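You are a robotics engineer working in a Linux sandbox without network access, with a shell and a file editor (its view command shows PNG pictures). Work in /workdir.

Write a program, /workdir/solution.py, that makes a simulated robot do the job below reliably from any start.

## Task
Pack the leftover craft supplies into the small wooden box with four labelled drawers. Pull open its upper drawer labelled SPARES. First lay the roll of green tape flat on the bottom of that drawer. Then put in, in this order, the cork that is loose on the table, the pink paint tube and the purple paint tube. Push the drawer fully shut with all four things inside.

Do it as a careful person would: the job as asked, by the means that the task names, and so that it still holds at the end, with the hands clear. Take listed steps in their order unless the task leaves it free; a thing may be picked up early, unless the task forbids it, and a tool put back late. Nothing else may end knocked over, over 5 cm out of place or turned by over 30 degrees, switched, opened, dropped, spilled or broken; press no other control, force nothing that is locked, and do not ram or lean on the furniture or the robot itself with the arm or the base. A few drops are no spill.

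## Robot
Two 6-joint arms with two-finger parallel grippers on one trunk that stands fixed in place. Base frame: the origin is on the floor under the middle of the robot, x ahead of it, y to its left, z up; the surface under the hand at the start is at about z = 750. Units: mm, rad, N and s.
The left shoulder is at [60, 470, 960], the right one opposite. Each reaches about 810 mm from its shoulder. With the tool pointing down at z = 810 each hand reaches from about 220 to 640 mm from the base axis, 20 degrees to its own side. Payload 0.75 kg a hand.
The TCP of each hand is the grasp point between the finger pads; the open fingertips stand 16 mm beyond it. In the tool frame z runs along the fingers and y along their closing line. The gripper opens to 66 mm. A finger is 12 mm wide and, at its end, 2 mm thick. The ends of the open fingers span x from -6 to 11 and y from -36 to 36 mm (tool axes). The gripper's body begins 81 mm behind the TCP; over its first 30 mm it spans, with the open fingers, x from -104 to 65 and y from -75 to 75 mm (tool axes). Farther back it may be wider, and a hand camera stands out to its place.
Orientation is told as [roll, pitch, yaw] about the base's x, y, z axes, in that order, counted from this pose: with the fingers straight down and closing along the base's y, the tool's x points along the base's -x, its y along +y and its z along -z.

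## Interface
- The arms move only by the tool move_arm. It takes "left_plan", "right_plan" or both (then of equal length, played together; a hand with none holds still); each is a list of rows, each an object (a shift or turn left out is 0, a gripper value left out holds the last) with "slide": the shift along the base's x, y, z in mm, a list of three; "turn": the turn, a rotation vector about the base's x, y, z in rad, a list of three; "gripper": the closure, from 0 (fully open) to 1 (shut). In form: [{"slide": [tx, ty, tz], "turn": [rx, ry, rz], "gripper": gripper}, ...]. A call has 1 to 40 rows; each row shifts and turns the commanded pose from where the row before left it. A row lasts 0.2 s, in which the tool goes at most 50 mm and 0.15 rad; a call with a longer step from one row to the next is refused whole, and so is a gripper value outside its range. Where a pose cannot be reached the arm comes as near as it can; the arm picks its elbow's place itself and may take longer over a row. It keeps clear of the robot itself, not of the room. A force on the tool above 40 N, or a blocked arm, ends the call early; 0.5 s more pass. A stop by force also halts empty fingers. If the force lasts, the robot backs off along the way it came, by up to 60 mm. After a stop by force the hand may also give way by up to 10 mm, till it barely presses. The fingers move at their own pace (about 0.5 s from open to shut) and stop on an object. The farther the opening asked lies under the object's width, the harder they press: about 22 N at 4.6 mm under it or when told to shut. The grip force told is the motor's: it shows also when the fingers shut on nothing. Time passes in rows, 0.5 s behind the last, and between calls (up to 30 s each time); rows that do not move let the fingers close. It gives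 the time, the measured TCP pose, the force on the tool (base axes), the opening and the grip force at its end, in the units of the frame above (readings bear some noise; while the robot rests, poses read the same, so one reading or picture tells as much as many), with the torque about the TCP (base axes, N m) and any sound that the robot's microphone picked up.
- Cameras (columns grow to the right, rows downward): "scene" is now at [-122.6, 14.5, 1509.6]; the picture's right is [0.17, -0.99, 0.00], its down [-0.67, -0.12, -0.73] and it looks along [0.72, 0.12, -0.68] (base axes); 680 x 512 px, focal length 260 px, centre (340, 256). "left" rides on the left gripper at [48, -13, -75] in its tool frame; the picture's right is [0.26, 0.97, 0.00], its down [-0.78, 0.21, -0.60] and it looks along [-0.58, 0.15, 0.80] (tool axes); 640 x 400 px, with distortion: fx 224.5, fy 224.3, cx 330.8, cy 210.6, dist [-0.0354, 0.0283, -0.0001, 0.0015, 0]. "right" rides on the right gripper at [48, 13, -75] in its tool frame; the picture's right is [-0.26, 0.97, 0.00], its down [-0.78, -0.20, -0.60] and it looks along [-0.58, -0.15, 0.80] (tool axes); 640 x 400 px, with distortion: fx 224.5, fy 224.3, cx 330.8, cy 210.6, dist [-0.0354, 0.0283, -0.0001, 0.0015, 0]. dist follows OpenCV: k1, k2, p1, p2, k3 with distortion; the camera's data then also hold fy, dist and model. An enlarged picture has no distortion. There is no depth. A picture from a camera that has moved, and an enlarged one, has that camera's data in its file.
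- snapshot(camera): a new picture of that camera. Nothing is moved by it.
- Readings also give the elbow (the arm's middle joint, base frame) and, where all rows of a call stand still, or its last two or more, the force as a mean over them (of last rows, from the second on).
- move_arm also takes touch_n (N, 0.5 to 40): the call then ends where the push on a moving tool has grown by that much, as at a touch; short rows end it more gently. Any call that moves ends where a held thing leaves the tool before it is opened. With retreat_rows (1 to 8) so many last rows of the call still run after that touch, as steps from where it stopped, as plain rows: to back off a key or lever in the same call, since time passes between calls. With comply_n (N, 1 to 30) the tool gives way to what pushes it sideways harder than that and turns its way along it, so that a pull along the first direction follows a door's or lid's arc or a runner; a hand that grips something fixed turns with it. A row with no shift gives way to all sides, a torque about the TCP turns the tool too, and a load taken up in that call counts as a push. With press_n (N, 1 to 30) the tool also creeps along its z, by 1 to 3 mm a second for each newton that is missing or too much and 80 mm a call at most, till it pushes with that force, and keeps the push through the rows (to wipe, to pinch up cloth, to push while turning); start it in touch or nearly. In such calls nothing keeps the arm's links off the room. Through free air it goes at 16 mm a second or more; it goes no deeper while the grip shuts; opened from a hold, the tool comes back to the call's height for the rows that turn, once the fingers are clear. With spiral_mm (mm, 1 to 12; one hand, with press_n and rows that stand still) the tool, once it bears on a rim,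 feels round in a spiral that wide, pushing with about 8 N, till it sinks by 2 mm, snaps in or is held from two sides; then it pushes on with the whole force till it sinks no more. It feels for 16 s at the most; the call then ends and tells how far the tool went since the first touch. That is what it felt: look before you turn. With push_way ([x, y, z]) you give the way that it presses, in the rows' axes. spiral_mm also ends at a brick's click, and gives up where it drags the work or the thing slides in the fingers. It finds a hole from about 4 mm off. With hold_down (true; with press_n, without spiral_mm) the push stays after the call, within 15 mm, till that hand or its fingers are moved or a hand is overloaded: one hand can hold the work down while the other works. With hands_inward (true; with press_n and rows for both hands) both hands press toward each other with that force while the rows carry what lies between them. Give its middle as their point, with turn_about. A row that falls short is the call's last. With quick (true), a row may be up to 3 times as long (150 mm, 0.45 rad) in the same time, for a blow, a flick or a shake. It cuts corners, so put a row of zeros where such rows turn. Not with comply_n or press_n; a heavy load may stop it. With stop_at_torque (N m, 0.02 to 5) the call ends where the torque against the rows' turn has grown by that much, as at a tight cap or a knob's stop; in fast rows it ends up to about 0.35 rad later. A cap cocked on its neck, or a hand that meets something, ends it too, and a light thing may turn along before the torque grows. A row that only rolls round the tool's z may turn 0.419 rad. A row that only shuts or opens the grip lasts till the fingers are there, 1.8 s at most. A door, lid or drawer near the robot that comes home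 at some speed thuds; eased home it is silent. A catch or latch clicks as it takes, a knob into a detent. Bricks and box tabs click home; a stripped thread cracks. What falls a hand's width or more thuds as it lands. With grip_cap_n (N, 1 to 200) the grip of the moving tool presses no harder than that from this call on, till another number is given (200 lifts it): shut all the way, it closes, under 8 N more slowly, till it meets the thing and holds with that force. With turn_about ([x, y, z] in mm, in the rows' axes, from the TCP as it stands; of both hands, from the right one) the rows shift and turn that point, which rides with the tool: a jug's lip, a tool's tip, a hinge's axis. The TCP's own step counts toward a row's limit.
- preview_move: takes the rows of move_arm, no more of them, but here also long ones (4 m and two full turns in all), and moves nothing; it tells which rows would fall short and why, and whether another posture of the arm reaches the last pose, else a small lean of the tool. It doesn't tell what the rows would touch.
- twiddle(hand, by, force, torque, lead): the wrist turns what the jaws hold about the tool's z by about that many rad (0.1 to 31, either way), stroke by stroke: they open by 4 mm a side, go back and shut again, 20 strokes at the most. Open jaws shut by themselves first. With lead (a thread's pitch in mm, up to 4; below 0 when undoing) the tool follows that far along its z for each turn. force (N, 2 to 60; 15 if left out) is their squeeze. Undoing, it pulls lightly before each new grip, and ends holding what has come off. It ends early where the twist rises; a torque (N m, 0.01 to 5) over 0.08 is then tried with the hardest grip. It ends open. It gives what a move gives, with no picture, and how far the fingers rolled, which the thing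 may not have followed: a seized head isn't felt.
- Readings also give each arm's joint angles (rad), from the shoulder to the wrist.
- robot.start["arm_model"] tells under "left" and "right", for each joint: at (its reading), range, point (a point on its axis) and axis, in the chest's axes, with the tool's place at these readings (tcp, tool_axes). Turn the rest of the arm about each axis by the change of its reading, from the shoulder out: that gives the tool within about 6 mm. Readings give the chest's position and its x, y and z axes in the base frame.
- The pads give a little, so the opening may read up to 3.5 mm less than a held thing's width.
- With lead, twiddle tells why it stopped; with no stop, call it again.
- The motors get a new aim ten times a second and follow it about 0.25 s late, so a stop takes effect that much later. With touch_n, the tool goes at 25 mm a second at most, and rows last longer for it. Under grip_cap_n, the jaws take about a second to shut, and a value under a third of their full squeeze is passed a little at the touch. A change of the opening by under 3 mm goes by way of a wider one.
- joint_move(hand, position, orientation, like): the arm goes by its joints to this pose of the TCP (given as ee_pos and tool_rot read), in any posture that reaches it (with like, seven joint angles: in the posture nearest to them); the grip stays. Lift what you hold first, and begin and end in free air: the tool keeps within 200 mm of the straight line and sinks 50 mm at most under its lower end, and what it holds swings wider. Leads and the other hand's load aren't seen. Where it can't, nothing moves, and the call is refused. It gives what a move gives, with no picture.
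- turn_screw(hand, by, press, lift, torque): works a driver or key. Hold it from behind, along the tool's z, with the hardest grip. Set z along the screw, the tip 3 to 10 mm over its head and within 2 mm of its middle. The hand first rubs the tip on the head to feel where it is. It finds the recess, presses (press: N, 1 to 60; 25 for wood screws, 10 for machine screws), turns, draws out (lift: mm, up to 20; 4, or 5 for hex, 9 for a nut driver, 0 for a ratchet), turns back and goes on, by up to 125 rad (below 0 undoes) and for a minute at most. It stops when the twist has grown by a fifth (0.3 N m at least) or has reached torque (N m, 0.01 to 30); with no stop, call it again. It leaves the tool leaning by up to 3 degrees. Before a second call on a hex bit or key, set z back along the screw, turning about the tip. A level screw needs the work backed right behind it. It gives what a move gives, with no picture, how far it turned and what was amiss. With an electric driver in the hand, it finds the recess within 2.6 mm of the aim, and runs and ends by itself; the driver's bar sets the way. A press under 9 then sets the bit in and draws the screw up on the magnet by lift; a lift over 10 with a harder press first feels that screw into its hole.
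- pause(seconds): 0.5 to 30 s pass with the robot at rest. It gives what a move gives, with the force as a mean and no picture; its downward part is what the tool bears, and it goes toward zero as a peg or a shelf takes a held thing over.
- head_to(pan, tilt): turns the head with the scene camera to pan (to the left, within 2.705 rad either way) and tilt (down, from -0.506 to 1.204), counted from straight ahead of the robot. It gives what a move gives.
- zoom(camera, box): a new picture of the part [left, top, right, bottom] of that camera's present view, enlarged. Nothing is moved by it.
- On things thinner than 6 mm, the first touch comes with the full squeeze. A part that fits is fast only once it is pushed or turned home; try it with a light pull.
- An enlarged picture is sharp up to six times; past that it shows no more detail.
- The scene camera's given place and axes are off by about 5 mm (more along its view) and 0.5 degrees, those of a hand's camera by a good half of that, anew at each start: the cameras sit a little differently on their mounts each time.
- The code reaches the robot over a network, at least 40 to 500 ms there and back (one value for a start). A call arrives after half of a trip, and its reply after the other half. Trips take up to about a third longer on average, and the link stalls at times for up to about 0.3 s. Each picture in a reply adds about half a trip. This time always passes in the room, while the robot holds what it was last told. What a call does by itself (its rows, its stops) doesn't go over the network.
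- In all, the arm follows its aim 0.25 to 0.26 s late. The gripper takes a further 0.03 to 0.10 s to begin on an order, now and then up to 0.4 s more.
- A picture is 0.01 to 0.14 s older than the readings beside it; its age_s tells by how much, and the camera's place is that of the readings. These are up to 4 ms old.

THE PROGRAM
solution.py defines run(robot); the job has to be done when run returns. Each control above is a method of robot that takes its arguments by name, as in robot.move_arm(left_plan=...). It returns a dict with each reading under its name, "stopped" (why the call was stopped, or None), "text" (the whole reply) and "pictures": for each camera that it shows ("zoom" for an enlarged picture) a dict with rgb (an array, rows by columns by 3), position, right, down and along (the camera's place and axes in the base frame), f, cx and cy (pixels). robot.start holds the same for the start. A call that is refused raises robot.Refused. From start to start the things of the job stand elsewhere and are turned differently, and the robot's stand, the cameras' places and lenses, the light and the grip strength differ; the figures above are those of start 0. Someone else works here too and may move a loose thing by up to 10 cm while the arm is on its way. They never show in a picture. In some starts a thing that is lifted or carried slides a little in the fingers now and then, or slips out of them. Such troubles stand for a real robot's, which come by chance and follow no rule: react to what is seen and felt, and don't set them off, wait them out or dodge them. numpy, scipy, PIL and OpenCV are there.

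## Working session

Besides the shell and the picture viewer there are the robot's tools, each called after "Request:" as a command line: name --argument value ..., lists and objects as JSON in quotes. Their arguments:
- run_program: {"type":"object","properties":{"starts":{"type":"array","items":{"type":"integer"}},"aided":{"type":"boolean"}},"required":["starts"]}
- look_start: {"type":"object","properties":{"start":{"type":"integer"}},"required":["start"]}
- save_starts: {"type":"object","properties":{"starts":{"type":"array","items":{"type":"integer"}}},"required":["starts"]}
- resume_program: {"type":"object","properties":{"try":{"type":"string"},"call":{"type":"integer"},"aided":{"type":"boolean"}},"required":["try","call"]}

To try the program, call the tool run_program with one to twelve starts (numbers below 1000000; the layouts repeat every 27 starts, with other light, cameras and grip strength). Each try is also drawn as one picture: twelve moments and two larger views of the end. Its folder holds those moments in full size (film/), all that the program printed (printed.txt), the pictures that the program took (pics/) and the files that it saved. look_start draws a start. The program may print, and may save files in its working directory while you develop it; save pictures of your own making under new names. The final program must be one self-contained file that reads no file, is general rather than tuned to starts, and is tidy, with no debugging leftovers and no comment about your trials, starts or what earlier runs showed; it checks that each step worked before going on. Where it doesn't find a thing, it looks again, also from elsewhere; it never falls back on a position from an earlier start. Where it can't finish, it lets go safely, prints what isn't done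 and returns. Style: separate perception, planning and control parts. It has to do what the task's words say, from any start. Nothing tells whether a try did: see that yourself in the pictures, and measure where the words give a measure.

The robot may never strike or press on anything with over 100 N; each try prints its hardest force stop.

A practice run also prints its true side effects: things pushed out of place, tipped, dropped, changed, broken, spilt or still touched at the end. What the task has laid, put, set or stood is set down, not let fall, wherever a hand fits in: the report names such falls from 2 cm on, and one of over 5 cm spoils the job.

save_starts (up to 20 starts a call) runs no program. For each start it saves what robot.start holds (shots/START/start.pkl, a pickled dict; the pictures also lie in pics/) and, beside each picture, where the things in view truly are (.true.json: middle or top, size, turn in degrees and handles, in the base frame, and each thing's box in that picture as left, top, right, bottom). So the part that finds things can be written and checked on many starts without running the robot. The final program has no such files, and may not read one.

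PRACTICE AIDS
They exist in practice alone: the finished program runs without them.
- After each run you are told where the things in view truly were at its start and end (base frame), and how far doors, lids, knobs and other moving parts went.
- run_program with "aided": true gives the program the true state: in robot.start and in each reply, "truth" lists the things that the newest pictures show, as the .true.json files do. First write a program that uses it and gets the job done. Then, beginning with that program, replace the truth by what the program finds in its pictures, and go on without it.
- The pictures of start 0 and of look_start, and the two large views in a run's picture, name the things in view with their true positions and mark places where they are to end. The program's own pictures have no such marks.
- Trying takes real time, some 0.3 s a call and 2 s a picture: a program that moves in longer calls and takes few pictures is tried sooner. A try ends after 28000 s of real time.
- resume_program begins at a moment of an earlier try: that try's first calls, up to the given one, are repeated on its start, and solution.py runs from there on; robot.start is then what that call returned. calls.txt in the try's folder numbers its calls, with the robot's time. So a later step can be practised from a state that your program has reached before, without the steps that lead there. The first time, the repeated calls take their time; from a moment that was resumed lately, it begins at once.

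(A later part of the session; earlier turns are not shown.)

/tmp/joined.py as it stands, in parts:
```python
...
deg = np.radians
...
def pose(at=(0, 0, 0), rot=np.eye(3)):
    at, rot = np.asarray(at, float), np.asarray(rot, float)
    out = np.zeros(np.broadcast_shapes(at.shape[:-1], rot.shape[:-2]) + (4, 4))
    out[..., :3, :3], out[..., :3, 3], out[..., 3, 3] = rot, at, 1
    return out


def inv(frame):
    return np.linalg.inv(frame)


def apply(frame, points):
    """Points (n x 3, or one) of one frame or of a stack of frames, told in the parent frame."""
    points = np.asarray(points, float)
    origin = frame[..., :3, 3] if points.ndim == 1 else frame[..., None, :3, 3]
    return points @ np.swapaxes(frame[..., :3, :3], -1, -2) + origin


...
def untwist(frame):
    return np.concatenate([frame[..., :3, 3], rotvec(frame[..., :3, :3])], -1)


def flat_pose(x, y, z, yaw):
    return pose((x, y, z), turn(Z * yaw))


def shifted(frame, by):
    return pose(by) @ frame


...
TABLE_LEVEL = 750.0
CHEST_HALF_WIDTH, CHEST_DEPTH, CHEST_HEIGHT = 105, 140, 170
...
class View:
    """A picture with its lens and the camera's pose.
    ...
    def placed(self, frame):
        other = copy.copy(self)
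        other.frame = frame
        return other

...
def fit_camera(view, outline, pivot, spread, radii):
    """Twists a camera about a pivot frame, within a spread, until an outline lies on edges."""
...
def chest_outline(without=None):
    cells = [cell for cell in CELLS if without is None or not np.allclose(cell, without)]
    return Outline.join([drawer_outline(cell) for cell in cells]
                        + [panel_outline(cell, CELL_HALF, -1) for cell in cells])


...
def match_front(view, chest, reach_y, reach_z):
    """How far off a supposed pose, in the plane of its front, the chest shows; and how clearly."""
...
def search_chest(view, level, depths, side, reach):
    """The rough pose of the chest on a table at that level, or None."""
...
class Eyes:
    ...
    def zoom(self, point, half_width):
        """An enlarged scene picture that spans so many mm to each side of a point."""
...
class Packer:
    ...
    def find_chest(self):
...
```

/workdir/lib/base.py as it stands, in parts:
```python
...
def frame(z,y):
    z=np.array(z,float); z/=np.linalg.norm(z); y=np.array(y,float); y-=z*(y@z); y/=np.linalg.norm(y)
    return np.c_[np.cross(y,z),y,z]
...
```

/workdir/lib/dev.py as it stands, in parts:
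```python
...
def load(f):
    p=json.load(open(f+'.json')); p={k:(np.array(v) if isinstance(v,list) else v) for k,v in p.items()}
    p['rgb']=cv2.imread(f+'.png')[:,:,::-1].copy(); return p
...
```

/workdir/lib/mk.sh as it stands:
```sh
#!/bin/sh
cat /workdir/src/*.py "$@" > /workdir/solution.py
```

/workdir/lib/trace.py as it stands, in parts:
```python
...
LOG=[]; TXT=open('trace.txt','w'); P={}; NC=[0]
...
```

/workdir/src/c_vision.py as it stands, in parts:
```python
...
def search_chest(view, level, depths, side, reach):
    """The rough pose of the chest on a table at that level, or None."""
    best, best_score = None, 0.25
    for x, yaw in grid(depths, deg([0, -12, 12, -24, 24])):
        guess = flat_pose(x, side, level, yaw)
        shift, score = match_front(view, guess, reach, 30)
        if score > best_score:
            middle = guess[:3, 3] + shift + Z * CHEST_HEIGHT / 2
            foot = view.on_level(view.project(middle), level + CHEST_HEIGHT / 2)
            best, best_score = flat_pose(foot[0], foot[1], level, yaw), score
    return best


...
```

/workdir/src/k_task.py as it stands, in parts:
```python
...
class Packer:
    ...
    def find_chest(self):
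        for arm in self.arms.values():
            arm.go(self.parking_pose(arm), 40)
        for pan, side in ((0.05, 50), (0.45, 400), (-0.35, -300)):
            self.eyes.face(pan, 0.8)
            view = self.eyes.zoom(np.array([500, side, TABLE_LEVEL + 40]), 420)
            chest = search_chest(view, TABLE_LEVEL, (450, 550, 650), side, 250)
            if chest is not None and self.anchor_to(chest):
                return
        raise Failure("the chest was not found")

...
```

View /workdir/view/a.png

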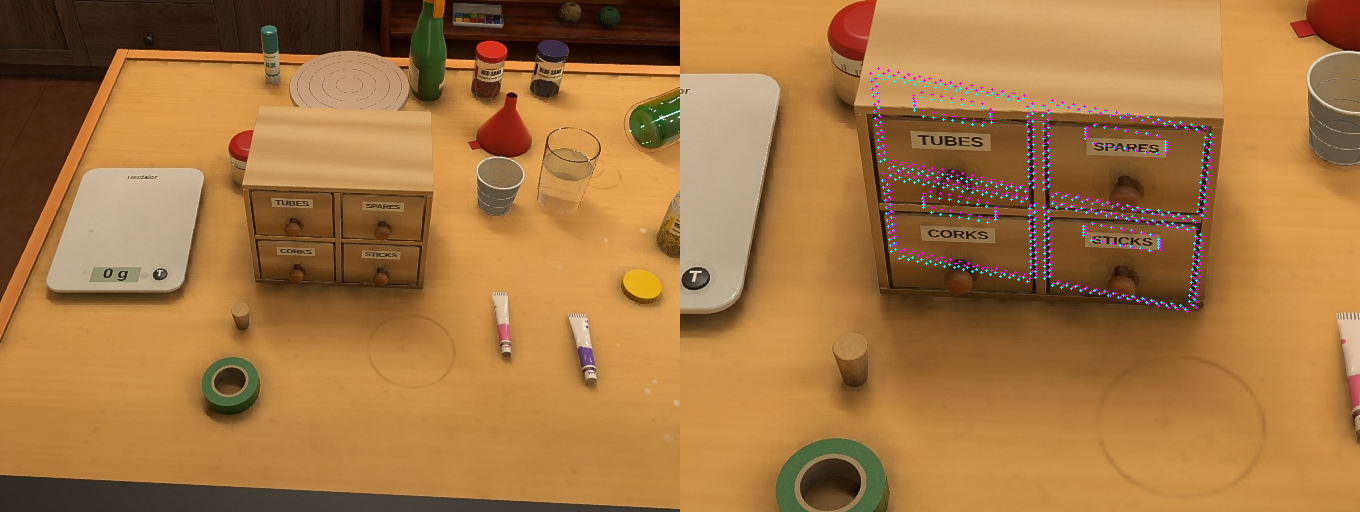

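```bash
cd /workdir && python - <<'E'
import re
s=open('src/k_task.py').read()
s=s.replace("search_chest(view, TABLE_LEVEL, (450, 550, 650), side, 250)","search_chest(view, TABLE_LEVEL, np.arange(400, 700, 40), side, 250)")
open('src/k_task.py','w').write(s)
E
cat > /tmp/t1.py <<'E'
exec(open('lib/dev.py').read())
import time
v=View(load('runs/012_start8/pics/006_zoom'))
t=time.time()
ch=search_chest(v,750,np.arange(400,700,40),50,250); print(ch,time.time()-t)
for x in np.arange(400,700,40): print(x,[round(float(match_front(v,flat_pose(x,50,750,deg(y)),250,30)[1]),2) for y in (-24,-12,-6,0,6,12,24)])
w=View(load('runs/012_start8/pics/007_zoom')); print(w.size,w.focal)
w=w.placed(inv(ch)@w.frame); s=match_front(w,np.eye(4),30,30); print(s)
w=w.placed(shifted(w.frame,-s[0]))
fit=fit_camera(w, chest_outline(), pose(Z * CHEST_HEIGHT / 2), np.array([10, 10, 10, deg(0.5), deg(0.5), deg(4)]), (8, 5, 3, 2))
print(fit and fit.share, untwist(fit.frame@inv(w.frame)))
E
python /tmp/t1.py; lib/mk.sh lib/trace.py
```

```text
[[  1.     0.     0.   486.37]
 [  0.     1.     0.    52.5 ]
 [  0.     0.     1.   750.  ]
 [  0.     0.     0.     1.  ]] 1.1447958946228027
400 [0.17, 0.12, 0.17, 0.17, 0.17, 0.22, 0.24]
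440 [0.25, 0.28, 0.19, 0.25, 0.27, 0.25, 0.23]
480 [0.18, 0.26, 0.34, 0.6, 0.39, 0.27, 0.31]
520 [0.26, 0.28, 0.28, 0.24, 0.22, 0.24, 0.16]
560 [0.28, 0.22, 0.19, 0.25, 0.17, 0.19, 0.21]
600 [0.18, 0.16, 0.17, 0.22, 0.19, 0.15, 0.15]
640 [0.14, 0.13, 0.1, 0.17, 0.12, 0.11, 0.12]
680 [0.1, 0.11, 0.13, 0.1, 0.11, 0.11, 0.11]
[680 512] [1483. 1483.]
(array([0., 0., 0.]), np.float32(0.63312596))
0.8988095238095238 [ 1.98 -0.01 -2.18 -0.    0.01 -0.  ]
```

```bash
cd /workdir && sed -i 's/deg(\[0, -12, 12, -24, 24\])/deg(np.arange(-20, 21, 5))/' src/c_vision.py && lib/mk.sh lib/trace.py
```

```text
(no output)
```

Request:
run_program --starts '[8]' --aided true

```text
start 8: the program ran to its end; ended at 162 s after 80 calls; force stops 0; side effects: none; picture: runs/013_start8/film.png
truly, at the start (base frame, mm): spares drawer middle [544.0, -1.0, 867.0], slid to 0.0 (shut 0.0, open 95.0); insulating tape middle [326.0, 160.0, 759.0], turned 12.0 degrees; bottle cork middle [414.0, 161.0, 766.0], turned 160.0 degrees; pink paint tube middle [434.0, -149.0, 754.0], turned -90.0 degrees; purple paint tube middle [403.0, -240.0, 755.0], turned -90.0 degrees; tubes drawer middle [544.0, 101.0, 867.0], slid to 0.0 (shut 0.0, open 95.0); pink paint tube cap middle [390.0, -149.0, 757.0], turned -90.0 degrees; purple paint tube cap middle [359.0, -240.0, 758.0], turned -90.0 degrees; mini drawer chest middle [550.0, 50.0, 835.0], turned -90.0 degrees; corks drawer middle [544.0, 101.0, 785.0], slid to 0.0 (shut 0.0, open 95.0); kitchen scale tare button middle [472.0, 270.0, 769.0], slid to -0.0 (shut 0.0, open 2.0); sticks drawer middle [544.0, -1.0, 785.0], slid to 0.0 (shut 0.0, open 95.0)
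truly, at the end (base frame, mm): spares drawer middle [449.0, 0.0, 867.0], slid to 94.2 (shut 0.0, open 95.0); insulating tape middle [426.0, -5.0, 854.0], turned 74.0 degrees; mini spares top [451.0, 0.0, 844.0], turned -90.0 degrees; bottle cork middle [414.0, 161.0, 766.0], turned 160.0 degrees; pink paint tube middle [434.0, -149.0, 754.0], turned -90.0 degrees; purple paint tube middle [403.0, -240.0, 755.0], turned -90.0 degrees; yellow sand jar middle [575.0, -385.0, 789.0], turned -98.0 degrees; yellow sand jar lid middle [495.0, -325.0, 755.0], turned -90.0 degrees; kitchen scale tare button middle [472.0, 270.0, 769.0], slid to -0.0 (shut 0.0, open 2.0); purple paint tube cap middle [359.0, -240.0, 758.0], turned -90.0 degrees; plate middle [604.0, -593.0, 761.0], turned -90.0 degrees; kitchen scale middle [555.0, 330.0, 759.0], turned -87.0 degrees
truly, parts that move: spares drawer slides from 0 (shut) to 95 (open) mm: 0 at the start, 0 to 94.5 on the way, 94.2 at the end; tubes drawer slides from 0 (shut) to 95 (open) mm: 0 at the start, 0 to 0 on the way, 0 at the end; corks drawer slides from 0 (shut) to 95 (open) mm: 0 at the start, 0 to 0 on the way, 0 at the end; kitchen scale tare button slides from 0 (shut) to 2 (open) mm: -0 at the start, -0 to -0 on the way, -0 at the end; sticks drawer slides from 0 (shut) to 95 (open) mm: 0 at the start, 0 to 0 on the way, 0 at the end; dial turns from 0 (shut) to 355 (open) degrees: 0 at the start, 0 to 0 on the way, 0 at the end
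not done: the cork is out of reach
real 363 s, cpu 38 s
```

```bash
cd /workdir && cat runs/013_start8/trace.txt | cut -c1-220
```

```text
1 find_chest l 11 [ 310.  520. 1080.] err [-1.  -0.3  3.2] 1.1 F [-9.5, -2.2, -5.0] w 66.0 el 1.84 
2 find_chest r 11 [ 310. -520. 1080.] err [1.1 0.5 3.9] 1.1 F [-10.6, 2.7, -7.6] w 66.1 el 1.83 
7 travel<calibrate l 12 [-215.    84.5  150. ] err [-1.7  3.7  5.6] 0.4 F [-5.8, 9.4, 1.4] w 66.0 el 1.83 
8 sight left 0.96 res [-0.   0.1 -0.   0.   0.  -0. ]
9 travel<calibrate l 5 [-155.    34.5  100. ] err [-3.1 -0.2  3.6] 0.5 F [2.1, -1.4, 5.6] w 66.0 el 1.85 
10 sight left 0.93 res [ 0.4 -0.4 -0.2 -0.2 -0.1 -0. ]
11 travel<calibrate l 6 [-85.  -25.5 185. ] err [-0.9  0.8 -1.3] 0.6 F [-10.7, 13.1, -1.4] w 66.0 el 1.51 
12 sight left 0.88 res [-0.4  0.1 -0.7 -0.   0.   0. ]
13 travel<calibrate l 13 [-105.   -25.5  125. ] err [-2.1 -1.2 -0.2] 0.7 F [1.8, -1.6, 3.7] w 66.0 el 1.55 
14 sight left 0.99 res [ 0.3 -1.  -0.2 -0.3 -0.   0. ]
15 travel<calibrate l 3 [-65.  -25.5 120. ] err [-1.5  0.6  0.2] 0.4 F [-6.4, 11.0, 5.0] w 66.0 el 1.50 
16 sight left 0.95 res [0.1 0.5 0.2 0.1 0.  0. ]
17 travel<calibrate l 15 [-60.  -25.5 130. ] err [-0.5  1.6  0.8] 0.4 F [1.3, -2.4, 5.9] w 66.0 el 1.50 
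18 sight left 0.83 res [-0.5  1.  -0.5  0.2  0.1 -0. ]
19 travel<park l 17 [-174.8  465.5  330.1] err [4.  2.7 3.1] 0.3 F [11.4, 2.1, 4.8] w 66.0 el 1.84 
20 travel<calibrate r 13 [-215.  -135.5  150. ] err [-1.3 -4.9  5.7] 0.6 F [-7.2, -14.2, 0.9] w 66.1 el 1.61 
21 sight right 0.92 res [-0.5 -1.1  0.5 -0.2  0.1 -0. ]
22 travel<calibrate r 6 [-155.   -85.5  100. ] err [-4.2 -0.3  4.5] 0.7 F [1.4, 2.6, 6.4] w 66.1 el 1.65 
23 sight right 0.92 res [-0.6 -0.4  0.  -0.1  0.2  0. ]
24 travel<calibrate r 6 [-85.  -25.5 185. ] err [-2.6 -1.5 -3.5] 0.5 F [-10.6, -18.9, -2.7] w 66.1 el 1.28 
25 sight right 0.91 res [-0.3  0.2 -0.3  0.1  0.   0. ]
26 travel<calibrate r 11 [-105.   -25.5  125. ] err [-1.8  0.6  0.7] 0.6 F [-4.8, -21.3, 2.3] w 66.1 el 1.26 
27 sight right 0.98 res [-0.7 -0.8 -0.3 -0.2  0.1  0.2]
28 travel<calibrate r 3 [-65.  -25.5 120. ] err [-1.5 -0.5  0.9] 0.3 F [-7.5, -19.2, 3.3] w 66.1 el 1.21 
29 sight right 0.90 res [-0.4  0.5  0.   0.1  0.   0.1]
30 travel<calibrate r 12 [-60.  -25.5 130. ] err [ 0.1 -0.2 -0.1] 0.1 F [12.9, 22.1, -3.6] w 66.1 el 1.27 
31 sight right 0.91 res [-0.   0.9 -0.4  0.2  0.  -0.1]
32 travel<park r 16 [-165.9 -569.2  330.7] err [ 7.2 -3.2  4.8] 0.7 F [12.9, -1.5, 4.9] w 66.1 el 1.81 
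33 chest moved [-0.1  0.1 -0.  -0.  -0.  -0.1] total [-0.1  0.1 -0.  -0.  -0.  -0.1]
33 drawer out -0.4
35   search tape (array([-155.3,  110.6,    9.5]), 0, '0.80 1.00')
35   search tape None
35   search purple tube None
35   search purple tube (array([ -78.7, -292. ,    5.9]), 0, '0.73 1.00')
35   search pink tube None
35   search pink tube (array([ -49.3, -200.5,    5. ]), 0, '0.71 1.00')
35   search cork (array([-254.5,  400. ,    9.5]), 1, '0.72 1.00')
35   search cork (array([ 109.5, -428.6,    9.5]), 1, '0.73 1.00')
35 loose {'tape': array([-155.3,  110.6,    9.5]), 'purple tube': array([ -78.7, -292. ,    5.9]), 'pink tube': array([ -49.3, -200.5,    5. ]), 'cork': array([ 109.5, -428.6,    9.5])}
36 travel<slide_drawer r 17 [-57.8 -51.  150.3] err [-3.8  1.7  3.2] 0.8 F [1.6, 2.1, 4.8] w 66.1 el 1.33 
37 slide_drawer<open_drawer opening 38 -> 38.0 tcp [-62.2 -49.3 151.1]
38 slide_drawer<open_drawer r 4 [-32.4 -51.  132.6] err [-1.7 -1.2 -0.2] 0.8 F [-8.4, -17.8, 4.8] w 38.0 el 1.29 
39 slide_drawer<open_drawer r 1 [-32.4 -51.  132.6] err [-0.4 -0.4  0.5] 0.4 F [-7.9, -17.9, 2.7] w 38.0 el 1.27 
40 slide_drawer<open_drawer r 3 [-21.  -51.  124.5] err [-2.  -0.7  0.3] 0.2 F [-10.4, -18.2, 4.3] w 38.0 el 1.25 
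41 slide_drawer<open_drawer opening 0 -> 16.7 tcp [-22.7 -50.8 124.5]
42 slide_drawer<open_drawer r 15 [-107.6  -50.8  124.5] err [ 2.  -0.4  0.4] 0.3 F [8.1, 19.9, -8.2] w 16.7 el 1.43 
43 slide_drawer<open_drawer r 7 [-117.6  -50.8  124.5] err [0.1 0.1 0.5] 0.4 F [7.3, 22.1, -9.9] w 16.7 el 1.45 
44 slide_drawer<open_drawer opening 38 -> 37.6 tcp [-118.7  -51.   125.2]
45 slide_drawer<open_drawer r 4 [-155.7  -51.1  150.9] err [-0.6  3.   1.4] 0.5 F [5.3, 19.5, -6.1] w 37.6 el 1.48 
46 travel<park r 17 [-164.4 -569.6  330.7] err [ 6.5 -2.8  5.6] 0.9 F [13.7, -1.1, 6.1] w 37.6 el 1.80 
47 chest moved [-0.1  0.4 -0.  -0.  -0.  -0.1] total [-0.2  0.5 -0.  -0.  -0.  -0.3]
47 drawer out 94.4
49   search tape (array([-155.4,  109.8,    9.5]), 0, '0.79 1.00')
49   search tape None
49   search purple tube None
49   search purple tube (array([ -77.9, -292.7,    5.9]), 0, '0.73 1.00')
49   search pink tube None
49   search pink tube (array([ -48.8, -201. ,    5. ]), 0, '0.71 1.00')
49   search cork (array([-254.3,  399.8,    9.5]), 1, '0.75 1.00')
49   search cork (array([ 114.7, -443.9,    9.5]), 1, '0.75 1.00')
49 loose {'tape': array([-155.4,  109.8,    9.5]), 'purple tube': array([ -77.9, -292.7,    5.9]), 'pink tube': array([ -48.8, -201. ,    5. ]), 'cork': array([-254.3,  399.8,    9.5])}
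49 PLAN tape ('left', '4.9', '', 'lean 17')
50 travel<take l 15 [-129.2   98.4   73.6] err [-0.9  0.3  2.8] 1.1 F [2.3, -1.7, 6.0] w 66.0 el 1.66 
51 take<pack opening 66.0 -> 66.0 tcp [-130.4   99.1   74.8]
52   fit look_at<take tape moved [-0.9 -0.3  0. ] [0. 0. 0.] 0.81 0.97
53 take<pack opening 42.0 -> 41.9 tcp [-131.1   99.7   72.3]
54 take<pack l 3 [-135.6   94.4   51.5] err [0.1 1.9 1.1] 0.8 F [3.4, -0.5, 5.6] w 41.9 el 1.69 
55 take<pack l 1 [-135.6   94.4   51.5] err [-1.   1.1 -1.1] 0.4 F [5.0, -3.1, 4.2] w 41.9 el 1.70 
56 take<pack l 1 [-135.6   94.4   51.5] err [-0.7  0.5 -0.7] 0.1 F [-11.5, 9.1, 1.7] w 41.9 el 1.70 
57   fit look_at<take tape moved [ 0. -0.  0.] [0. 0. 0.] 0.81 0.82
58 take<pack l 3 [-139.8   91.4   34.3] err [0.  0.9 1.1] 0.3 F [1.5, -0.4, 4.7] w 41.9 el 1.71 
59 take<pack l 4 [-143.1   89.1   20.9] err [ 0.  1. -0.] 0.3 F [0.0, 0.9, 5.0] w 41.9 el 1.71 
60 take<pack opening 0 -> 13.7 tcp [-142.9   89.7   20.4]
61 take<pack l 5 [-138.4   92.4   55. ] err [ 1.6 -0.8  0.8] 0.3 F [-1.1, 0.3, -9.9] w 13.7 el 1.69 
61 PLACE tape cost 4.5 clear 6.6 fall 8.2 at [-52.  -54.9 111.7] ypr [-82.9   0.1  12.8] way [-0.  0.  1.]
62 travel<stow l 22 [-32.3 -52.3 212.9] err [-1.3 -1.4 -1.7] 1.2 F [-15.2, 18.5, -3.4] w 13.6 el 0.86 
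63   fit look_in_hand<stow tape moved [ 0.2  0.2 -1.7] [ 0.8 -1.   1.4] 0.84 0.60
63 PLACE tape cost 4.6 clear 6.4 fall 8.0 at [-52.4 -54.9 111.5] ypr [-87.7  -0.4  12.5] way [-0.  0.  1.]
64 travel<stow l 3 [-32.1 -52.1 211.2] err [ 0.3 -2.4 -0.3] 0.5 F [-16.8, 19.3, -6.5] w 13.6 el 0.85 
65   fit look_in_hand<stow tape moved [0.  0.1 0.1] [ 0.1 -0.1  0.4] 0.85 0.61
66 stow<pack l 3 [-32.  -52.6 192.2] err [ 1.2 -0.8  0.7] 0.4 F [19.2, -23.3, 1.6] w 13.2 el 0.91 
67 stow<pack l 4 [-32.  -53.4 166.2] err [-1.4  0.6 -2.6] 0.4 F [2.0, -2.6, 5.8] w 13.2 el 1.00 
68 stow<pack l 4 [-32.  -54.1 140.2] err [-1.  -0.5 -0.1] 0.2 F [2.7, -2.2, 5.6] w 13.2 el 1.03 
69 stow<pack l 4 [-32.  -54.5 126.2] err [-1.1  0.1  0.1] 0.2 F [3.6, -3.3, 6.2] w 13.2 el 1.05 
70 stow<pack opening 20.5 -> 20.7 tcp [-33.  -54.1 125.3]
71 stow<pack l 6 [-32.  -53.9 146.2] err [-0.7 -1.4  0.9] 0.2 F [0.4, -1.0, -8.7] w 20.7 el 1.01 
72 stow<pack l 7 [-32.1 -52.1 211.2] err [ 0.  -0.7  1.1] 0.3 F [-1.2, -1.6, -7.7] w 20.7 el 0.86 
73 look_in_drawer<stow opening 66.0 -> 65.5 tcp [-31.7 -52.9 217.6]
75 travel<look_in_drawer l 24 [-45.  -51.  206.3] err [-1.   0.1  1.9] 0.5 F [2.1, -1.3, 6.1] w 65.5 el 1.42 
77 travel<park l 20 [-176.5  469.4  330.7] err [3.4 2.4 0.2] 0.4 F [11.0, 1.8, 4.5] w 65.5 el 1.86 
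78 chest moved [ 0. -0. -0. -0. -0.  0.] total [-0.2  0.5 -0.  -0.  -0.  -0.3]
78 drawer out 94.2
80   search purple tube None
80   search purple tube (array([ -78.1, -292.6,    5.9]), 0, '0.73 1.00')
80   search pink tube None
80   search pink tube (array([ -48.8, -201. ,    5. ]), 0, '0.71 1.00')
80   search cork (array([-254.2,  399.9,    9.5]), 1, '0.75 1.00')
80   search cork (array([ 113.5, -443.8,    9.5]), 1, '0.73 1.00')
80 loose {'purple tube': array([ -78.1, -292.6,    5.9]), 'pink tube': array([ -48.8, -201. ,    5. ]), 'cork': array([-254.2,  399.9,    9.5])}
80 PLAN cork None
```

View /workdir/runs/013_start8/film.png

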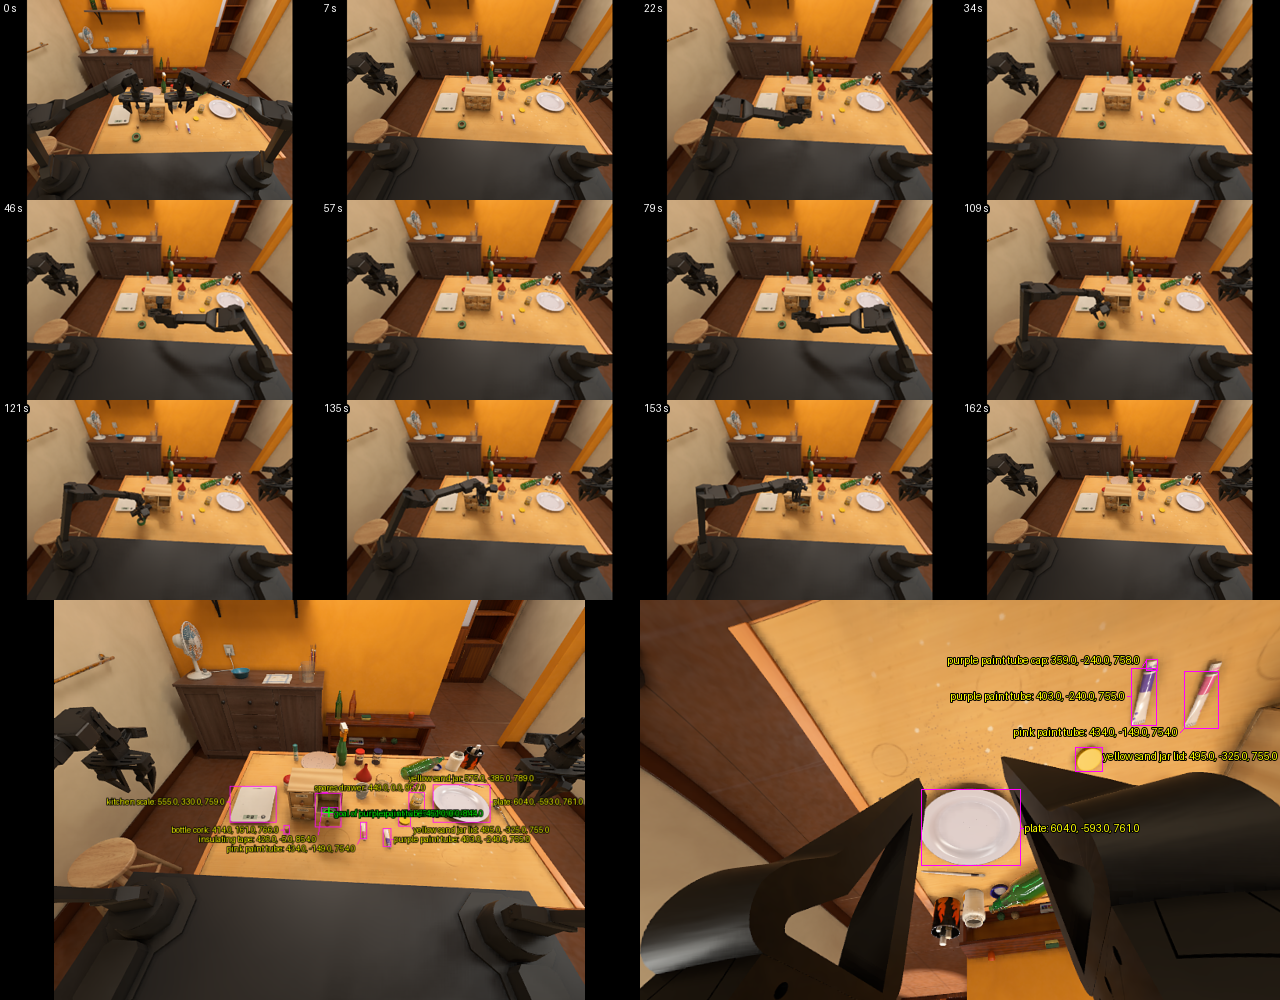

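```bash
cd /workdir && cat > lib/collect.py <<'E'

def run(robot):
    import time
    t=time.time()
    p=Packer(robot)
    try:
        p.find_chest()
        base=p.calibration.base()
        for side in (260,-210): p.eyes.zoom(apply(base,(410,side,TABLE_LEVEL)),310)
        c=[x for x in robot.start['truth'] if 'cork' in x['name'] and 'drawer' not in x['name']]
        print(p.drawer.cell,round(p.shut_reading,1),'real %.0f'%(time.time()-t),time.strftime('%X'))
        for y in (330,): p.eyes.zoom(np.array([-110,130,0.]),190)
    finally:
        pickle.dump((LOG,robot.start['truth']),open('log.pkl','wb'))
E
python - <<'E'
import pickle
L=pickle.load(open('/workdir/runs/013_start8/log.pkl','rb')) if False else None
import json
print(json.load(open('/workdir/shots/0/pics/000_scene.true.json')) if False else open([f for f in __import__('glob').glob('/workdir/shots/0/pics/*true*')][0]).read()[:600])
E
lib/mk.sh lib/trace.py lib/collect.py
```

```text
{"time_s": 0.0, "things": [{"name": "spares drawer", "centre": [594.0, 49.0, 867.0], "handles": [[514.0, 49.0, 866.0]], "moves": "slides", "axis": [-1.0, 0.0, 0.0], "now": 0.0, "shut_open": [0.0, 95.0], "box": [350, 253, 377, 271]}, {"name": "insulating tape", "centre": [312.0, 169.0, 759.0], "size": [62.0, 62.0, 19.0], "yaw": 24.0, "tilt": 0, "foot_top_z": [750.0, 769.0], "box": [307, 320, 327, 341]}, {"name": "bottle cork", "centre": [388.0, 124.0, 766.0], "size": [22.0, 22.0, 32.0], "yaw": -141.0, "tilt": 0, "foot_top_z": [750.0, 782.0], "box": [332, 306, 338, 316]}, {"name": "pink paint tu
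```

Request:
run_program --starts '[2,4,6,10,12,14,15,17,19,23,24,26]' --aided true

```text
start 2: the program ran to its end; ended at 12 s after 9 calls; force stops 0; side effects: none; picture: runs/014_start2/film.png
truly, at the start (base frame, mm): spares drawer middle [644.0, -1.0, 867.0], slid to 0.0 (shut 0.0, open 95.0); insulating tape middle [417.0, 363.0, 759.0], turned 22.0 degrees; bottle cork middle [496.0, 244.0, 766.0], turned -123.0 degrees; pink paint tube middle [534.0, -149.0, 754.0], turned -90.0 degrees; purple paint tube middle [504.0, -240.0, 755.0], turned -90.0 degrees; pink paint tube cap middle [490.0, -149.0, 757.0], turned -90.0 degrees; purple paint tube cap middle [459.0, -240.0, 758.0], turned -90.0 degrees
truly, at the end (base frame, mm): spares drawer middle [644.0, -1.0, 867.0], slid to 0.0 (shut 0.0, open 95.0); insulating tape middle [417.0, 363.0, 759.0], turned 22.0 degrees; bottle cork middle [496.0, 244.0, 766.0], turned -123.0 degrees; pink paint tube middle [534.0, -149.0, 754.0], turned -90.0 degrees; purple paint tube middle [504.0, -240.0, 755.0], turned -90.0 degrees
truly, parts that move: spares drawer slides from 0 (shut) to 95 (open) mm: 0 at the start, 0 to 0 on the way, 0 at the end
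[-51. 126.] 0.0 real 22 16:17:41

start 4: the program ran to its end; ended at 9 s after 9 calls; force stops 0; side effects: none; picture: runs/014_start4/film.png
truly, at the start (base frame, mm): spares drawer middle [644.0, 49.0, 867.0], slid to 0.0 (shut 0.0, open 95.0); insulating tape middle [308.0, 203.0, 759.0], turned -8.0 degrees; bottle cork middle [515.0, 139.0, 766.0], turned -130.0 degrees; pink paint tube middle [534.0, -99.0, 754.0], turned -90.0 degrees; purple paint tube middle [504.0, -190.0, 755.0], turned -90.0 degrees; purple paint tube cap middle [459.0, -190.0, 758.0], turned -90.0 degrees; pink paint tube cap middle [490.0, -99.0, 757.0], turned -90.0 degrees; tubes drawer middle [644.0, 151.0, 867.0], slid to 0.0 (shut 0.0, open 95.0)
truly, at the end (base frame, mm): spares drawer middle [644.0, 49.0, 867.0], slid to 0.0 (shut 0.0, open 95.0); insulating tape middle [308.0, 203.0, 759.0], turned -8.0 degrees; bottle cork middle [515.0, 139.0, 766.0], turned -130.0 degrees; pink paint tube middle [534.0, -99.0, 754.0], turned -90.0 degrees; purple paint tube middle [504.0, -190.0, 755.0], turned -90.0 degrees
truly, parts that move: spares drawer slides from 0 (shut) to 95 (open) mm: 0 at the start, 0 to 0 on the way, 0 at the end; tubes drawer slides from 0 (shut) to 95 (open) mm: 0 at the start, 0 to 0 on the way, 0 at the end
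[-51. 126.] -0.2 real 19 16:18:25

start 6: the program ran to its end; ended at 10 s after 9 calls; force stops 0; side effects: none; picture: runs/014_start6/film.png
truly, at the start (base frame, mm): spares drawer middle [644.0, -1.0, 867.0], slid to 0.0 (shut 0.0, open 95.0); insulating tape middle [393.0, 269.0, 759.0], turned 14.0 degrees; bottle cork middle [468.0, 160.0, 766.0], turned 126.0 degrees; pink paint tube middle [534.0, -149.0, 754.0], turned -90.0 degrees; purple paint tube middle [503.0, -240.0, 755.0], turned -90.0 degrees; purple paint tube cap middle [459.0, -240.0, 758.0], turned -90.0 degrees; pink paint tube cap middle [490.0, -149.0, 757.0], turned -90.0 degrees
truly, at the end (base frame, mm): spares drawer middle [644.0, -1.0, 867.0], slid to 0.0 (shut 0.0, open 95.0); insulating tape middle [393.0, 269.0, 759.0], turned 14.0 degrees; bottle cork middle [468.0, 160.0, 766.0], turned 126.0 degrees; pink paint tube middle [534.0, -149.0, 754.0], turned -90.0 degrees; purple paint tube middle [503.0, -240.0, 755.0], turned -90.0 degrees
truly, parts that move: spares drawer slides from 0 (shut) to 95 (open) mm: 0 at the start, 0 to 0 on the way, 0 at the end
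[-51. 126.] -0.2 real 21 16:16:52

start 10: the program ran to its end; ended at 11 s after 9 calls; force stops 0; side effects: none; picture: runs/014_start10/film.png
truly, at the start (base frame, mm): spares drawer middle [644.0, -1.0, 867.0], slid to 0.0 (shut 0.0, open 95.0); insulating tape middle [338.0, 231.0, 759.0], turned -48.0 degrees; bottle cork middle [495.0, 52.0, 766.0], turned 125.0 degrees; pink paint tube middle [534.0, -149.0, 754.0], turned -90.0 degrees; purple paint tube middle [504.0, -240.0, 755.0], turned -90.0 degrees; purple paint tube cap middle [459.0, -240.0, 758.0], turned -90.0 degrees; pink paint tube cap middle [490.0, -149.0, 757.0], turned -90.0 degrees; tubes drawer middle [644.0, 101.0, 867.0], slid to 0.0 (shut 0.0, open 95.0)
truly, at the end (base frame, mm): spares drawer middle [644.0, -1.0, 867.0], slid to 0.0 (shut 0.0, open 95.0); insulating tape middle [338.0, 231.0, 759.0], turned -48.0 degrees; bottle cork middle [495.0, 52.0, 766.0], turned 125.0 degrees; pink paint tube middle [534.0, -149.0, 754.0], turned -90.0 degrees; purple paint tube middle [504.0, -240.0, 755.0], turned -90.0 degrees
truly, parts that move: spares drawer slides from 0 (shut) to 95 (open) mm: 0 at the start, 0 to 0 on the way, 0 at the end; tubes drawer slides from 0 (shut) to 95 (open) mm: 0 at the start, 0 to 0 on the way, 0 at the end
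[-51. 126.] -0.2 real 21 16:17:37

start 12: the program ran to its end; ended at 12 s after 9 calls; force stops 0; side effects: none; picture: runs/014_start12/film.png
truly, at the start (base frame, mm): spares drawer middle [594.0, -51.0, 867.0], slid to 0.0 (shut 0.0, open 95.0); insulating tape middle [346.0, 140.0, 759.0], turned 162.0 degrees; mini spares top [595.0, -51.0, 844.0], turned -90.0 degrees; bottle cork middle [361.0, 238.0, 766.0], turned -3.0 degrees; pink paint tube middle [484.0, -199.0, 754.0], turned -90.0 degrees; purple paint tube middle [453.0, -290.0, 755.0], turned -90.0 degrees; pink paint tube cap middle [440.0, -199.0, 757.0], turned -90.0 degrees; purple paint tube cap middle [409.0, -290.0, 758.0], turned -90.0 degrees; tubes drawer middle [594.0, 51.0, 867.0], slid to 0.0 (shut 0.0, open 95.0); kitchen scale tare button middle [522.0, 220.0, 769.0], slid to -0.0 (shut 0.0, open 2.0); mini drawer chest middle [600.0, 0.0, 835.0], turned -90.0 degrees
truly, at the end (base frame, mm): spares drawer middle [594.0, -51.0, 867.0], slid to 0.0 (shut 0.0, open 95.0); insulating tape middle [346.0, 140.0, 759.0], turned 162.0 degrees; bottle cork middle [361.0, 238.0, 766.0], turned -3.0 degrees; pink paint tube middle [484.0, -199.0, 754.0], turned -90.0 degrees; purple paint tube middle [453.0, -290.0, 755.0], turned -90.0 degrees; purple paint tube cap middle [409.0, -290.0, 758.0], turned -90.0 degrees; yellow sand jar lid middle [545.0, -375.0, 755.0], turned -90.0 degrees; yellow sand jar middle [625.0, -435.0, 789.0], turned -98.0 degrees
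truly, parts that move: spares drawer slides from 0 (shut) to 95 (open) mm: 0 at the start, 0 to 0 on the way, 0 at the end; tubes drawer slides from 0 (shut) to 95 (open) mm: 0 at the start, 0 to 0 on the way, 0 at the end; kitchen scale tare button slides from 0 (shut) to 2 (open) mm: -0 at the start, -0 to -0 on the way, -0 at the end
[-51. 126.] 0.0 real 19 16:18:28

start 14: the program ran to its end; ended at 10 s after 9 calls; force stops 0; side effects: none; picture: runs/014_start14/film.png
truly, at the start (base frame, mm): spares drawer middle [544.0, 49.0, 867.0], slid to 0.0 (shut 0.0, open 95.0); insulating tape middle [240.0, 302.0, 759.0], turned 125.0 degrees; bottle cork middle [387.0, 130.0, 766.0], turned 62.0 degrees; pink paint tube middle [434.0, -99.0, 754.0], turned -90.0 degrees; purple paint tube middle [404.0, -190.0, 755.0], turned -90.0 degrees; pink paint tube cap middle [390.0, -99.0, 757.0], turned -90.0 degrees; purple paint tube cap middle [359.0, -190.0, 758.0], turned -90.0 degrees; tubes drawer middle [544.0, 151.0, 867.0], slid to 0.0 (shut 0.0, open 95.0); mini drawer chest middle [550.0, 100.0, 835.0], turned -90.0 degrees; corks drawer middle [544.0, 151.0, 785.0], slid to 0.0 (shut 0.0, open 95.0); sticks drawer middle [544.0, 49.0, 785.0], slid to 0.0 (shut 0.0, open 95.0); kitchen scale tare button middle [472.0, 320.0, 769.0], slid to -0.0 (shut 0.0, open 2.0); yellow sand jar lid middle [495.0, -275.0, 755.0], turned -90.0 degrees
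truly, at the end (base frame, mm): spares drawer middle [544.0, 49.0, 867.0], slid to 0.0 (shut 0.0, open 95.0); insulating tape middle [240.0, 302.0, 759.0], turned 125.0 degrees; bottle cork middle [387.0, 130.0, 766.0], turned 62.0 degrees; pink paint tube middle [434.0, -99.0, 754.0], turned -90.0 degrees; purple paint tube middle [404.0, -190.0, 755.0], turned -90.0 degrees; kitchen scale tare button middle [472.0, 320.0, 769.0], slid to -0.0 (shut 0.0, open 2.0); kitchen scale middle [555.0, 380.0, 759.0], turned -87.0 degrees; plate middle [604.0, -543.0, 761.0], turned -90.0 degrees; yellow sand jar middle [575.0, -335.0, 789.0], turned -98.0 degrees; yellow sand jar lid middle [495.0, -275.0, 755.0], turned -90.0 degrees
truly, parts that move: spares drawer slides from 0 (shut) to 95 (open) mm: 0 at the start, 0 to 0 on the way, 0 at the end; tubes drawer slides from 0 (shut) to 95 (open) mm: 0 at the start, 0 to 0 on the way, 0 at the end; corks drawer slides from 0 (shut) to 95 (open) mm: 0 at the start, 0 to 0 on the way, 0 at the end; sticks drawer slides from 0 (shut) to 95 (open) mm: 0 at the start, 0 to 0 on the way, 0 at the end; kitchen scale tare button slides from 0 (shut) to 2 (open) mm: -0 at the start, -0 to -0 on the way, -0 at the end
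[-51. 126.] 0.0 real 21 16:18:26

start 15: the program ran to its end; ended at 9 s after 9 calls; force stops 0; side effects: none; picture: runs/014_start15/film.png
truly, at the start (base frame, mm): spares drawer middle [594.0, -1.0, 867.0], slid to 0.0 (shut 0.0, open 95.0); insulating tape middle [288.0, 217.0, 759.0], turned -61.0 degrees; bottle cork middle [490.0, 179.0, 766.0], turned -50.0 degrees; pink paint tube middle [484.0, -149.0, 754.0], turned -90.0 degrees; purple paint tube middle [454.0, -240.0, 755.0], turned -90.0 degrees; tubes drawer middle [594.0, 101.0, 867.0], slid to 0.0 (shut 0.0, open 95.0); pink paint tube cap middle [440.0, -149.0, 757.0], turned -90.0 degrees; purple paint tube cap middle [409.0, -240.0, 758.0], turned -90.0 degrees; mini drawer chest middle [600.0, 50.0, 835.0], turned -90.0 degrees; kitchen scale tare button middle [522.0, 271.0, 769.0], slid to -0.0 (shut 0.0, open 2.0); corks drawer middle [594.0, 101.0, 785.0], slid to 0.0 (shut 0.0, open 95.0)
truly, at the end (base frame, mm): spares drawer middle [594.0, -1.0, 867.0], slid to 0.0 (shut 0.0, open 95.0); insulating tape middle [288.0, 217.0, 759.0], turned -61.0 degrees; bottle cork middle [490.0, 179.0, 766.0], turned -50.0 degrees; pink paint tube middle [484.0, -149.0, 754.0], turned -90.0 degrees; purple paint tube middle [454.0, -240.0, 755.0], turned -90.0 degrees; purple paint tube cap middle [409.0, -240.0, 758.0], turned -90.0 degrees; yellow sand jar lid middle [545.0, -325.0, 755.0], turned -90.0 degrees
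truly, parts that move: spares drawer slides from 0 (shut) to 95 (open) mm: 0 at the start, 0 to 0 on the way, 0 at the end; tubes drawer slides from 0 (shut) to 95 (open) mm: 0 at the start, 0 to 0 on the way, 0 at the end; kitchen scale tare button slides from 0 (shut) to 2 (open) mm: -0 at the start, -0 to -0 on the way, -0 at the end; corks drawer slides from 0 (shut) to 95 (open) mm: 0 at the start, 0 to 0 on the way, 0 at the end
[-51. 126.] 0.0 real 20 16:17:36

start 17: the program ran to its end; ended at 13 s after 9 calls; force stops 0; side effects: none; picture: runs/014_start17/film.png
truly, at the start (base frame, mm): spares drawer middle [594.0, -1.0, 867.0], slid to 0.0 (shut 0.0, open 95.0); insulating tape middle [262.0, 295.0, 759.0], turned 166.0 degrees; bottle cork middle [460.0, 95.0, 766.0], turned 68.0 degrees; pink paint tube middle [484.0, -149.0, 754.0], turned -90.0 degrees; purple paint tube middle [453.0, -240.0, 755.0], turned -90.0 degrees; pink paint tube cap middle [440.0, -149.0, 757.0], turned -90.0 degrees; purple paint tube cap middle [409.0, -240.0, 758.0], turned -90.0 degrees; tubes drawer middle [594.0, 101.0, 867.0], slid to 0.0 (shut 0.0, open 95.0); mini drawer chest middle [600.0, 50.0, 835.0], turned -90.0 degrees; kitchen scale tare button middle [522.0, 270.0, 769.0], slid to -0.0 (shut 0.0, open 2.0)
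truly, at the end (base frame, mm): spares drawer middle [594.0, -1.0, 867.0], slid to 0.0 (shut 0.0, open 95.0); insulating tape middle [262.0, 295.0, 759.0], turned 166.0 degrees; bottle cork middle [460.0, 95.0, 766.0], turned 68.0 degrees; pink paint tube middle [484.0, -149.0, 754.0], turned -90.0 degrees; purple paint tube middle [453.0, -240.0, 755.0], turned -90.0 degrees; purple paint tube cap middle [409.0, -240.0, 758.0], turned -90.0 degrees; yellow sand jar lid middle [545.0, -325.0, 755.0], turned -90.0 degrees
truly, parts that move: spares drawer slides from 0 (shut) to 95 (open) mm: 0 at the start, 0 to 0 on the way, 0 at the end; tubes drawer slides from 0 (shut) to 95 (open) mm: 0 at the start, 0 to 0 on the way, 0 at the end; kitchen scale tare button slides from 0 (shut) to 2 (open) mm: -0 at the start, -0 to -0 on the way, -0 at the end
[-51. 126.] 0.0 real 23 16:17:43

start 19: the program ran to its end; ended at 8 s after 9 calls; force stops 0; side effects: none; picture: runs/014_start19/film.png
truly, at the start (base frame, mm): spares drawer middle [594.0, 49.0, 867.0], slid to 0.0 (shut 0.0, open 95.0); insulating tape middle [281.0, 313.0, 759.0], turned -58.0 degrees; bottle cork middle [418.0, 349.0, 766.0], turned 27.0 degrees; pink paint tube middle [484.0, -99.0, 754.0], turned -90.0 degrees; purple paint tube middle [454.0, -190.0, 755.0], turned -90.0 degrees; tubes drawer middle [594.0, 151.0, 867.0], slid to 0.0 (shut 0.0, open 95.0); teaspoon middle [590.0, -705.0, 757.0], turned 4.0 degrees; mini drawer chest middle [600.0, 100.0, 835.0], turned -90.0 degrees; kitchen scale tare button middle [522.0, 321.0, 769.0], slid to -0.0 (shut 0.0, open 2.0); corks drawer middle [594.0, 151.0, 785.0], slid to 0.0 (shut 0.0, open 95.0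); sticks drawer middle [594.0, 49.0, 785.0], slid to 0.0 (shut 0.0, open 95.0)
truly, at the end (base frame, mm): spares drawer middle [594.0, 49.0, 867.0], slid to 0.0 (shut 0.0, open 95.0); insulating tape middle [281.0, 313.0, 759.0], turned -58.0 degrees; bottle cork middle [418.0, 349.0, 766.0], turned 27.0 degrees; pink paint tube middle [484.0, -99.0, 754.0], turned -90.0 degrees; purple paint tube middle [454.0, -190.0, 755.0], turned -90.0 degrees; kitchen scale tare button middle [522.0, 321.0, 769.0], slid to -0.0 (shut 0.0, open 2.0)
truly, parts that move: spares drawer slides from 0 (shut) to 95 (open) mm: 0 at the start, 0 to 0 on the way, 0 at the end; tubes drawer slides from 0 (shut) to 95 (open) mm: 0 at the start, 0 to 0 on the way, 0 at the end; kitchen scale tare button slides from 0 (shut) to 2 (open) mm: -0 at the start, -0 to -0 on the way, -0 at the end; corks drawer slides from 0 (shut) to 95 (open) mm: 0 at the start, 0 to 0 on the way, 0 at the end; sticks drawer slides from 0 (shut) to 95 (open) mm: 0 at the start, 0 to 0 on the way, 0 at the end
[-51. 126.] 0.0 real 17 16:18:22

start 23: the program ran to its end; ended at 12 s after 9 calls; force stops 0; side effects: none; picture: runs/014_start23/film.png
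truly, at the start (base frame, mm): spares drawer middle [644.0, 49.0, 867.0], slid to 0.0 (shut 0.0, open 95.0); insulating tape middle [317.0, 260.0, 759.0], turned 172.0 degrees; bottle cork middle [396.0, 234.0, 766.0], turned 126.0 degrees; pink paint tube middle [534.0, -99.0, 754.0], turned -90.0 degrees; purple paint tube middle [504.0, -190.0, 755.0], turned -90.0 degrees; purple paint tube cap middle [459.0, -190.0, 758.0], turned -90.0 degrees; pink paint tube cap middle [490.0, -99.0, 757.0], turned -90.0 degrees
truly, at the end (base frame, mm): spares drawer middle [644.0, 49.0, 867.0], slid to 0.0 (shut 0.0, open 95.0); insulating tape middle [317.0, 260.0, 759.0], turned 172.0 degrees; bottle cork middle [396.0, 234.0, 766.0], turned 126.0 degrees; pink paint tube middle [534.0, -99.0, 754.0], turned -90.0 degrees; purple paint tube middle [504.0, -190.0, 755.0], turned -90.0 degrees
truly, parts that move: spares drawer slides from 0 (shut) to 95 (open) mm: 0 at the start, 0 to 0 on the way, 0 at the end
[-51. 126.] 0.0 real 23 16:16:54

start 24: the program ran to its end; ended at 10 s after 9 calls; force stops 0; side effects: none; picture: runs/014_start24/film.png
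truly, at the start (base frame, mm): spares drawer middle [594.0, -1.0, 867.0], slid to 0.0 (shut 0.0, open 95.0); insulating tape middle [359.0, 290.0, 759.0], turned 39.0 degrees; bottle cork middle [466.0, 138.0, 766.0], turned -8.0 degrees; pink paint tube middle [484.0, -149.0, 754.0], turned -90.0 degrees; purple paint tube middle [453.0, -240.0, 755.0], turned -90.0 degrees; pink paint tube cap middle [440.0, -149.0, 757.0], turned -90.0 degrees; purple paint tube cap middle [409.0, -240.0, 758.0], turned -90.0 degrees; tubes drawer middle [594.0, 101.0, 867.0], slid to 0.0 (shut 0.0, open 95.0); mini drawer chest middle [600.0, 50.0, 835.0], turned -90.0 degrees; kitchen scale tare button middle [522.0, 270.0, 769.0], slid to -0.0 (shut 0.0, open 2.0); corks drawer middle [594.0, 101.0, 785.0], slid to 0.0 (shut 0.0, open 95.0)
truly, at the end (base frame, mm): spares drawer middle [594.0, -1.0, 867.0], slid to 0.0 (shut 0.0, open 95.0); insulating tape middle [359.0, 290.0, 759.0], turned 39.0 degrees; bottle cork middle [466.0, 138.0, 766.0], turned -8.0 degrees; pink paint tube middle [484.0, -149.0, 754.0], turned -90.0 degrees; purple paint tube middle [453.0, -240.0, 755.0], turned -90.0 degrees; purple paint tube cap middle [409.0, -240.0, 758.0], turned -90.0 degrees; yellow sand jar lid middle [545.0, -325.0, 755.0], turned -90.0 degrees
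truly, parts that move: spares drawer slides from 0 (shut) to 95 (open) mm: 0 at the start, 0 to 0 on the way, 0 at the end; tubes drawer slides from 0 (shut) to 95 (open) mm: 0 at the start, 0 to 0 on the way, 0 at the end; kitchen scale tare button slides from 0 (shut) to 2 (open) mm: -0 at the start, -0 to -0 on the way, -0 at the end; corks drawer slides from 0 (shut) to 95 (open) mm: 0 at the start, 0 to 0 on the way, 0 at the end
[-51. 126.] 0.0 real 21 16:16:49

start 26: the program ran to its end; ended at 10 s after 9 calls; force stops 0; side effects: none; picture: runs/014_start26/film.png
truly, at the start (base frame, mm): spares drawer middle [594.0, -51.0, 867.0], slid to 0.0 (shut 0.0, open 95.0); insulating tape middle [382.0, 179.0, 759.0], turned -23.0 degrees; bottle cork middle [482.0, 129.0, 766.0], turned 38.0 degrees; pink paint tube middle [484.0, -199.0, 754.0], turned -90.0 degrees; purple paint tube middle [454.0, -290.0, 755.0], turned -90.0 degrees; pink paint tube cap middle [440.0, -199.0, 757.0], turned -90.0 degrees; purple paint tube cap middle [409.0, -290.0, 758.0], turned -90.0 degrees; tubes drawer middle [594.0, 51.0, 867.0], slid to 0.0 (shut 0.0, open 95.0); mini drawer chest middle [600.0, 0.0, 835.0], turned -90.0 degrees; kitchen scale tare button middle [522.0, 221.0, 769.0], slid to -0.0 (shut 0.0, open 2.0); corks drawer middle [594.0, 51.0, 785.0], slid to 0.0 (shut 0.0, open 95.0); sticks drawer middle [594.0, -51.0, 785.0], slid to 0.0 (shut 0.0, open 95.0)
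truly, at the end (base frame, mm): spares drawer middle [594.0, -51.0, 867.0], slid to 0.0 (shut 0.0, open 95.0); insulating tape middle [382.0, 179.0, 759.0], turned -23.0 degrees; bottle cork middle [482.0, 129.0, 766.0], turned 38.0 degrees; pink paint tube middle [484.0, -199.0, 754.0], turned -90.0 degrees; purple paint tube middle [454.0, -290.0, 755.0], turned -90.0 degrees; purple paint tube cap middle [409.0, -290.0, 758.0], turned -90.0 degrees; yellow sand jar lid middle [545.0, -375.0, 755.0], turned -90.0 degrees; yellow sand jar middle [625.0, -435.0, 789.0], turned -98.0 degrees
truly, parts that move: spares drawer slides from 0 (shut) to 95 (open) mm: 0 at the start, 0 to 0 on the way, 0 at the end; tubes drawer slides from 0 (shut) to 95 (open) mm: 0 at the start, 0 to 0 on the way, 0 at the end; kitchen scale tare button slides from 0 (shut) to 2 (open) mm: -0 at the start, -0 to -0 on the way, -0 at the end; corks drawer slides from 0 (shut) to 95 (open) mm: 0 at the start, 0 to 0 on the way, 0 at the end; sticks drawer slides from 0 (shut) to 95 (open) mm: 0 at the start, 0 to 0 on the way, 0 at the end
[-51. 126.] 0.0 real 22 16:16:51
```

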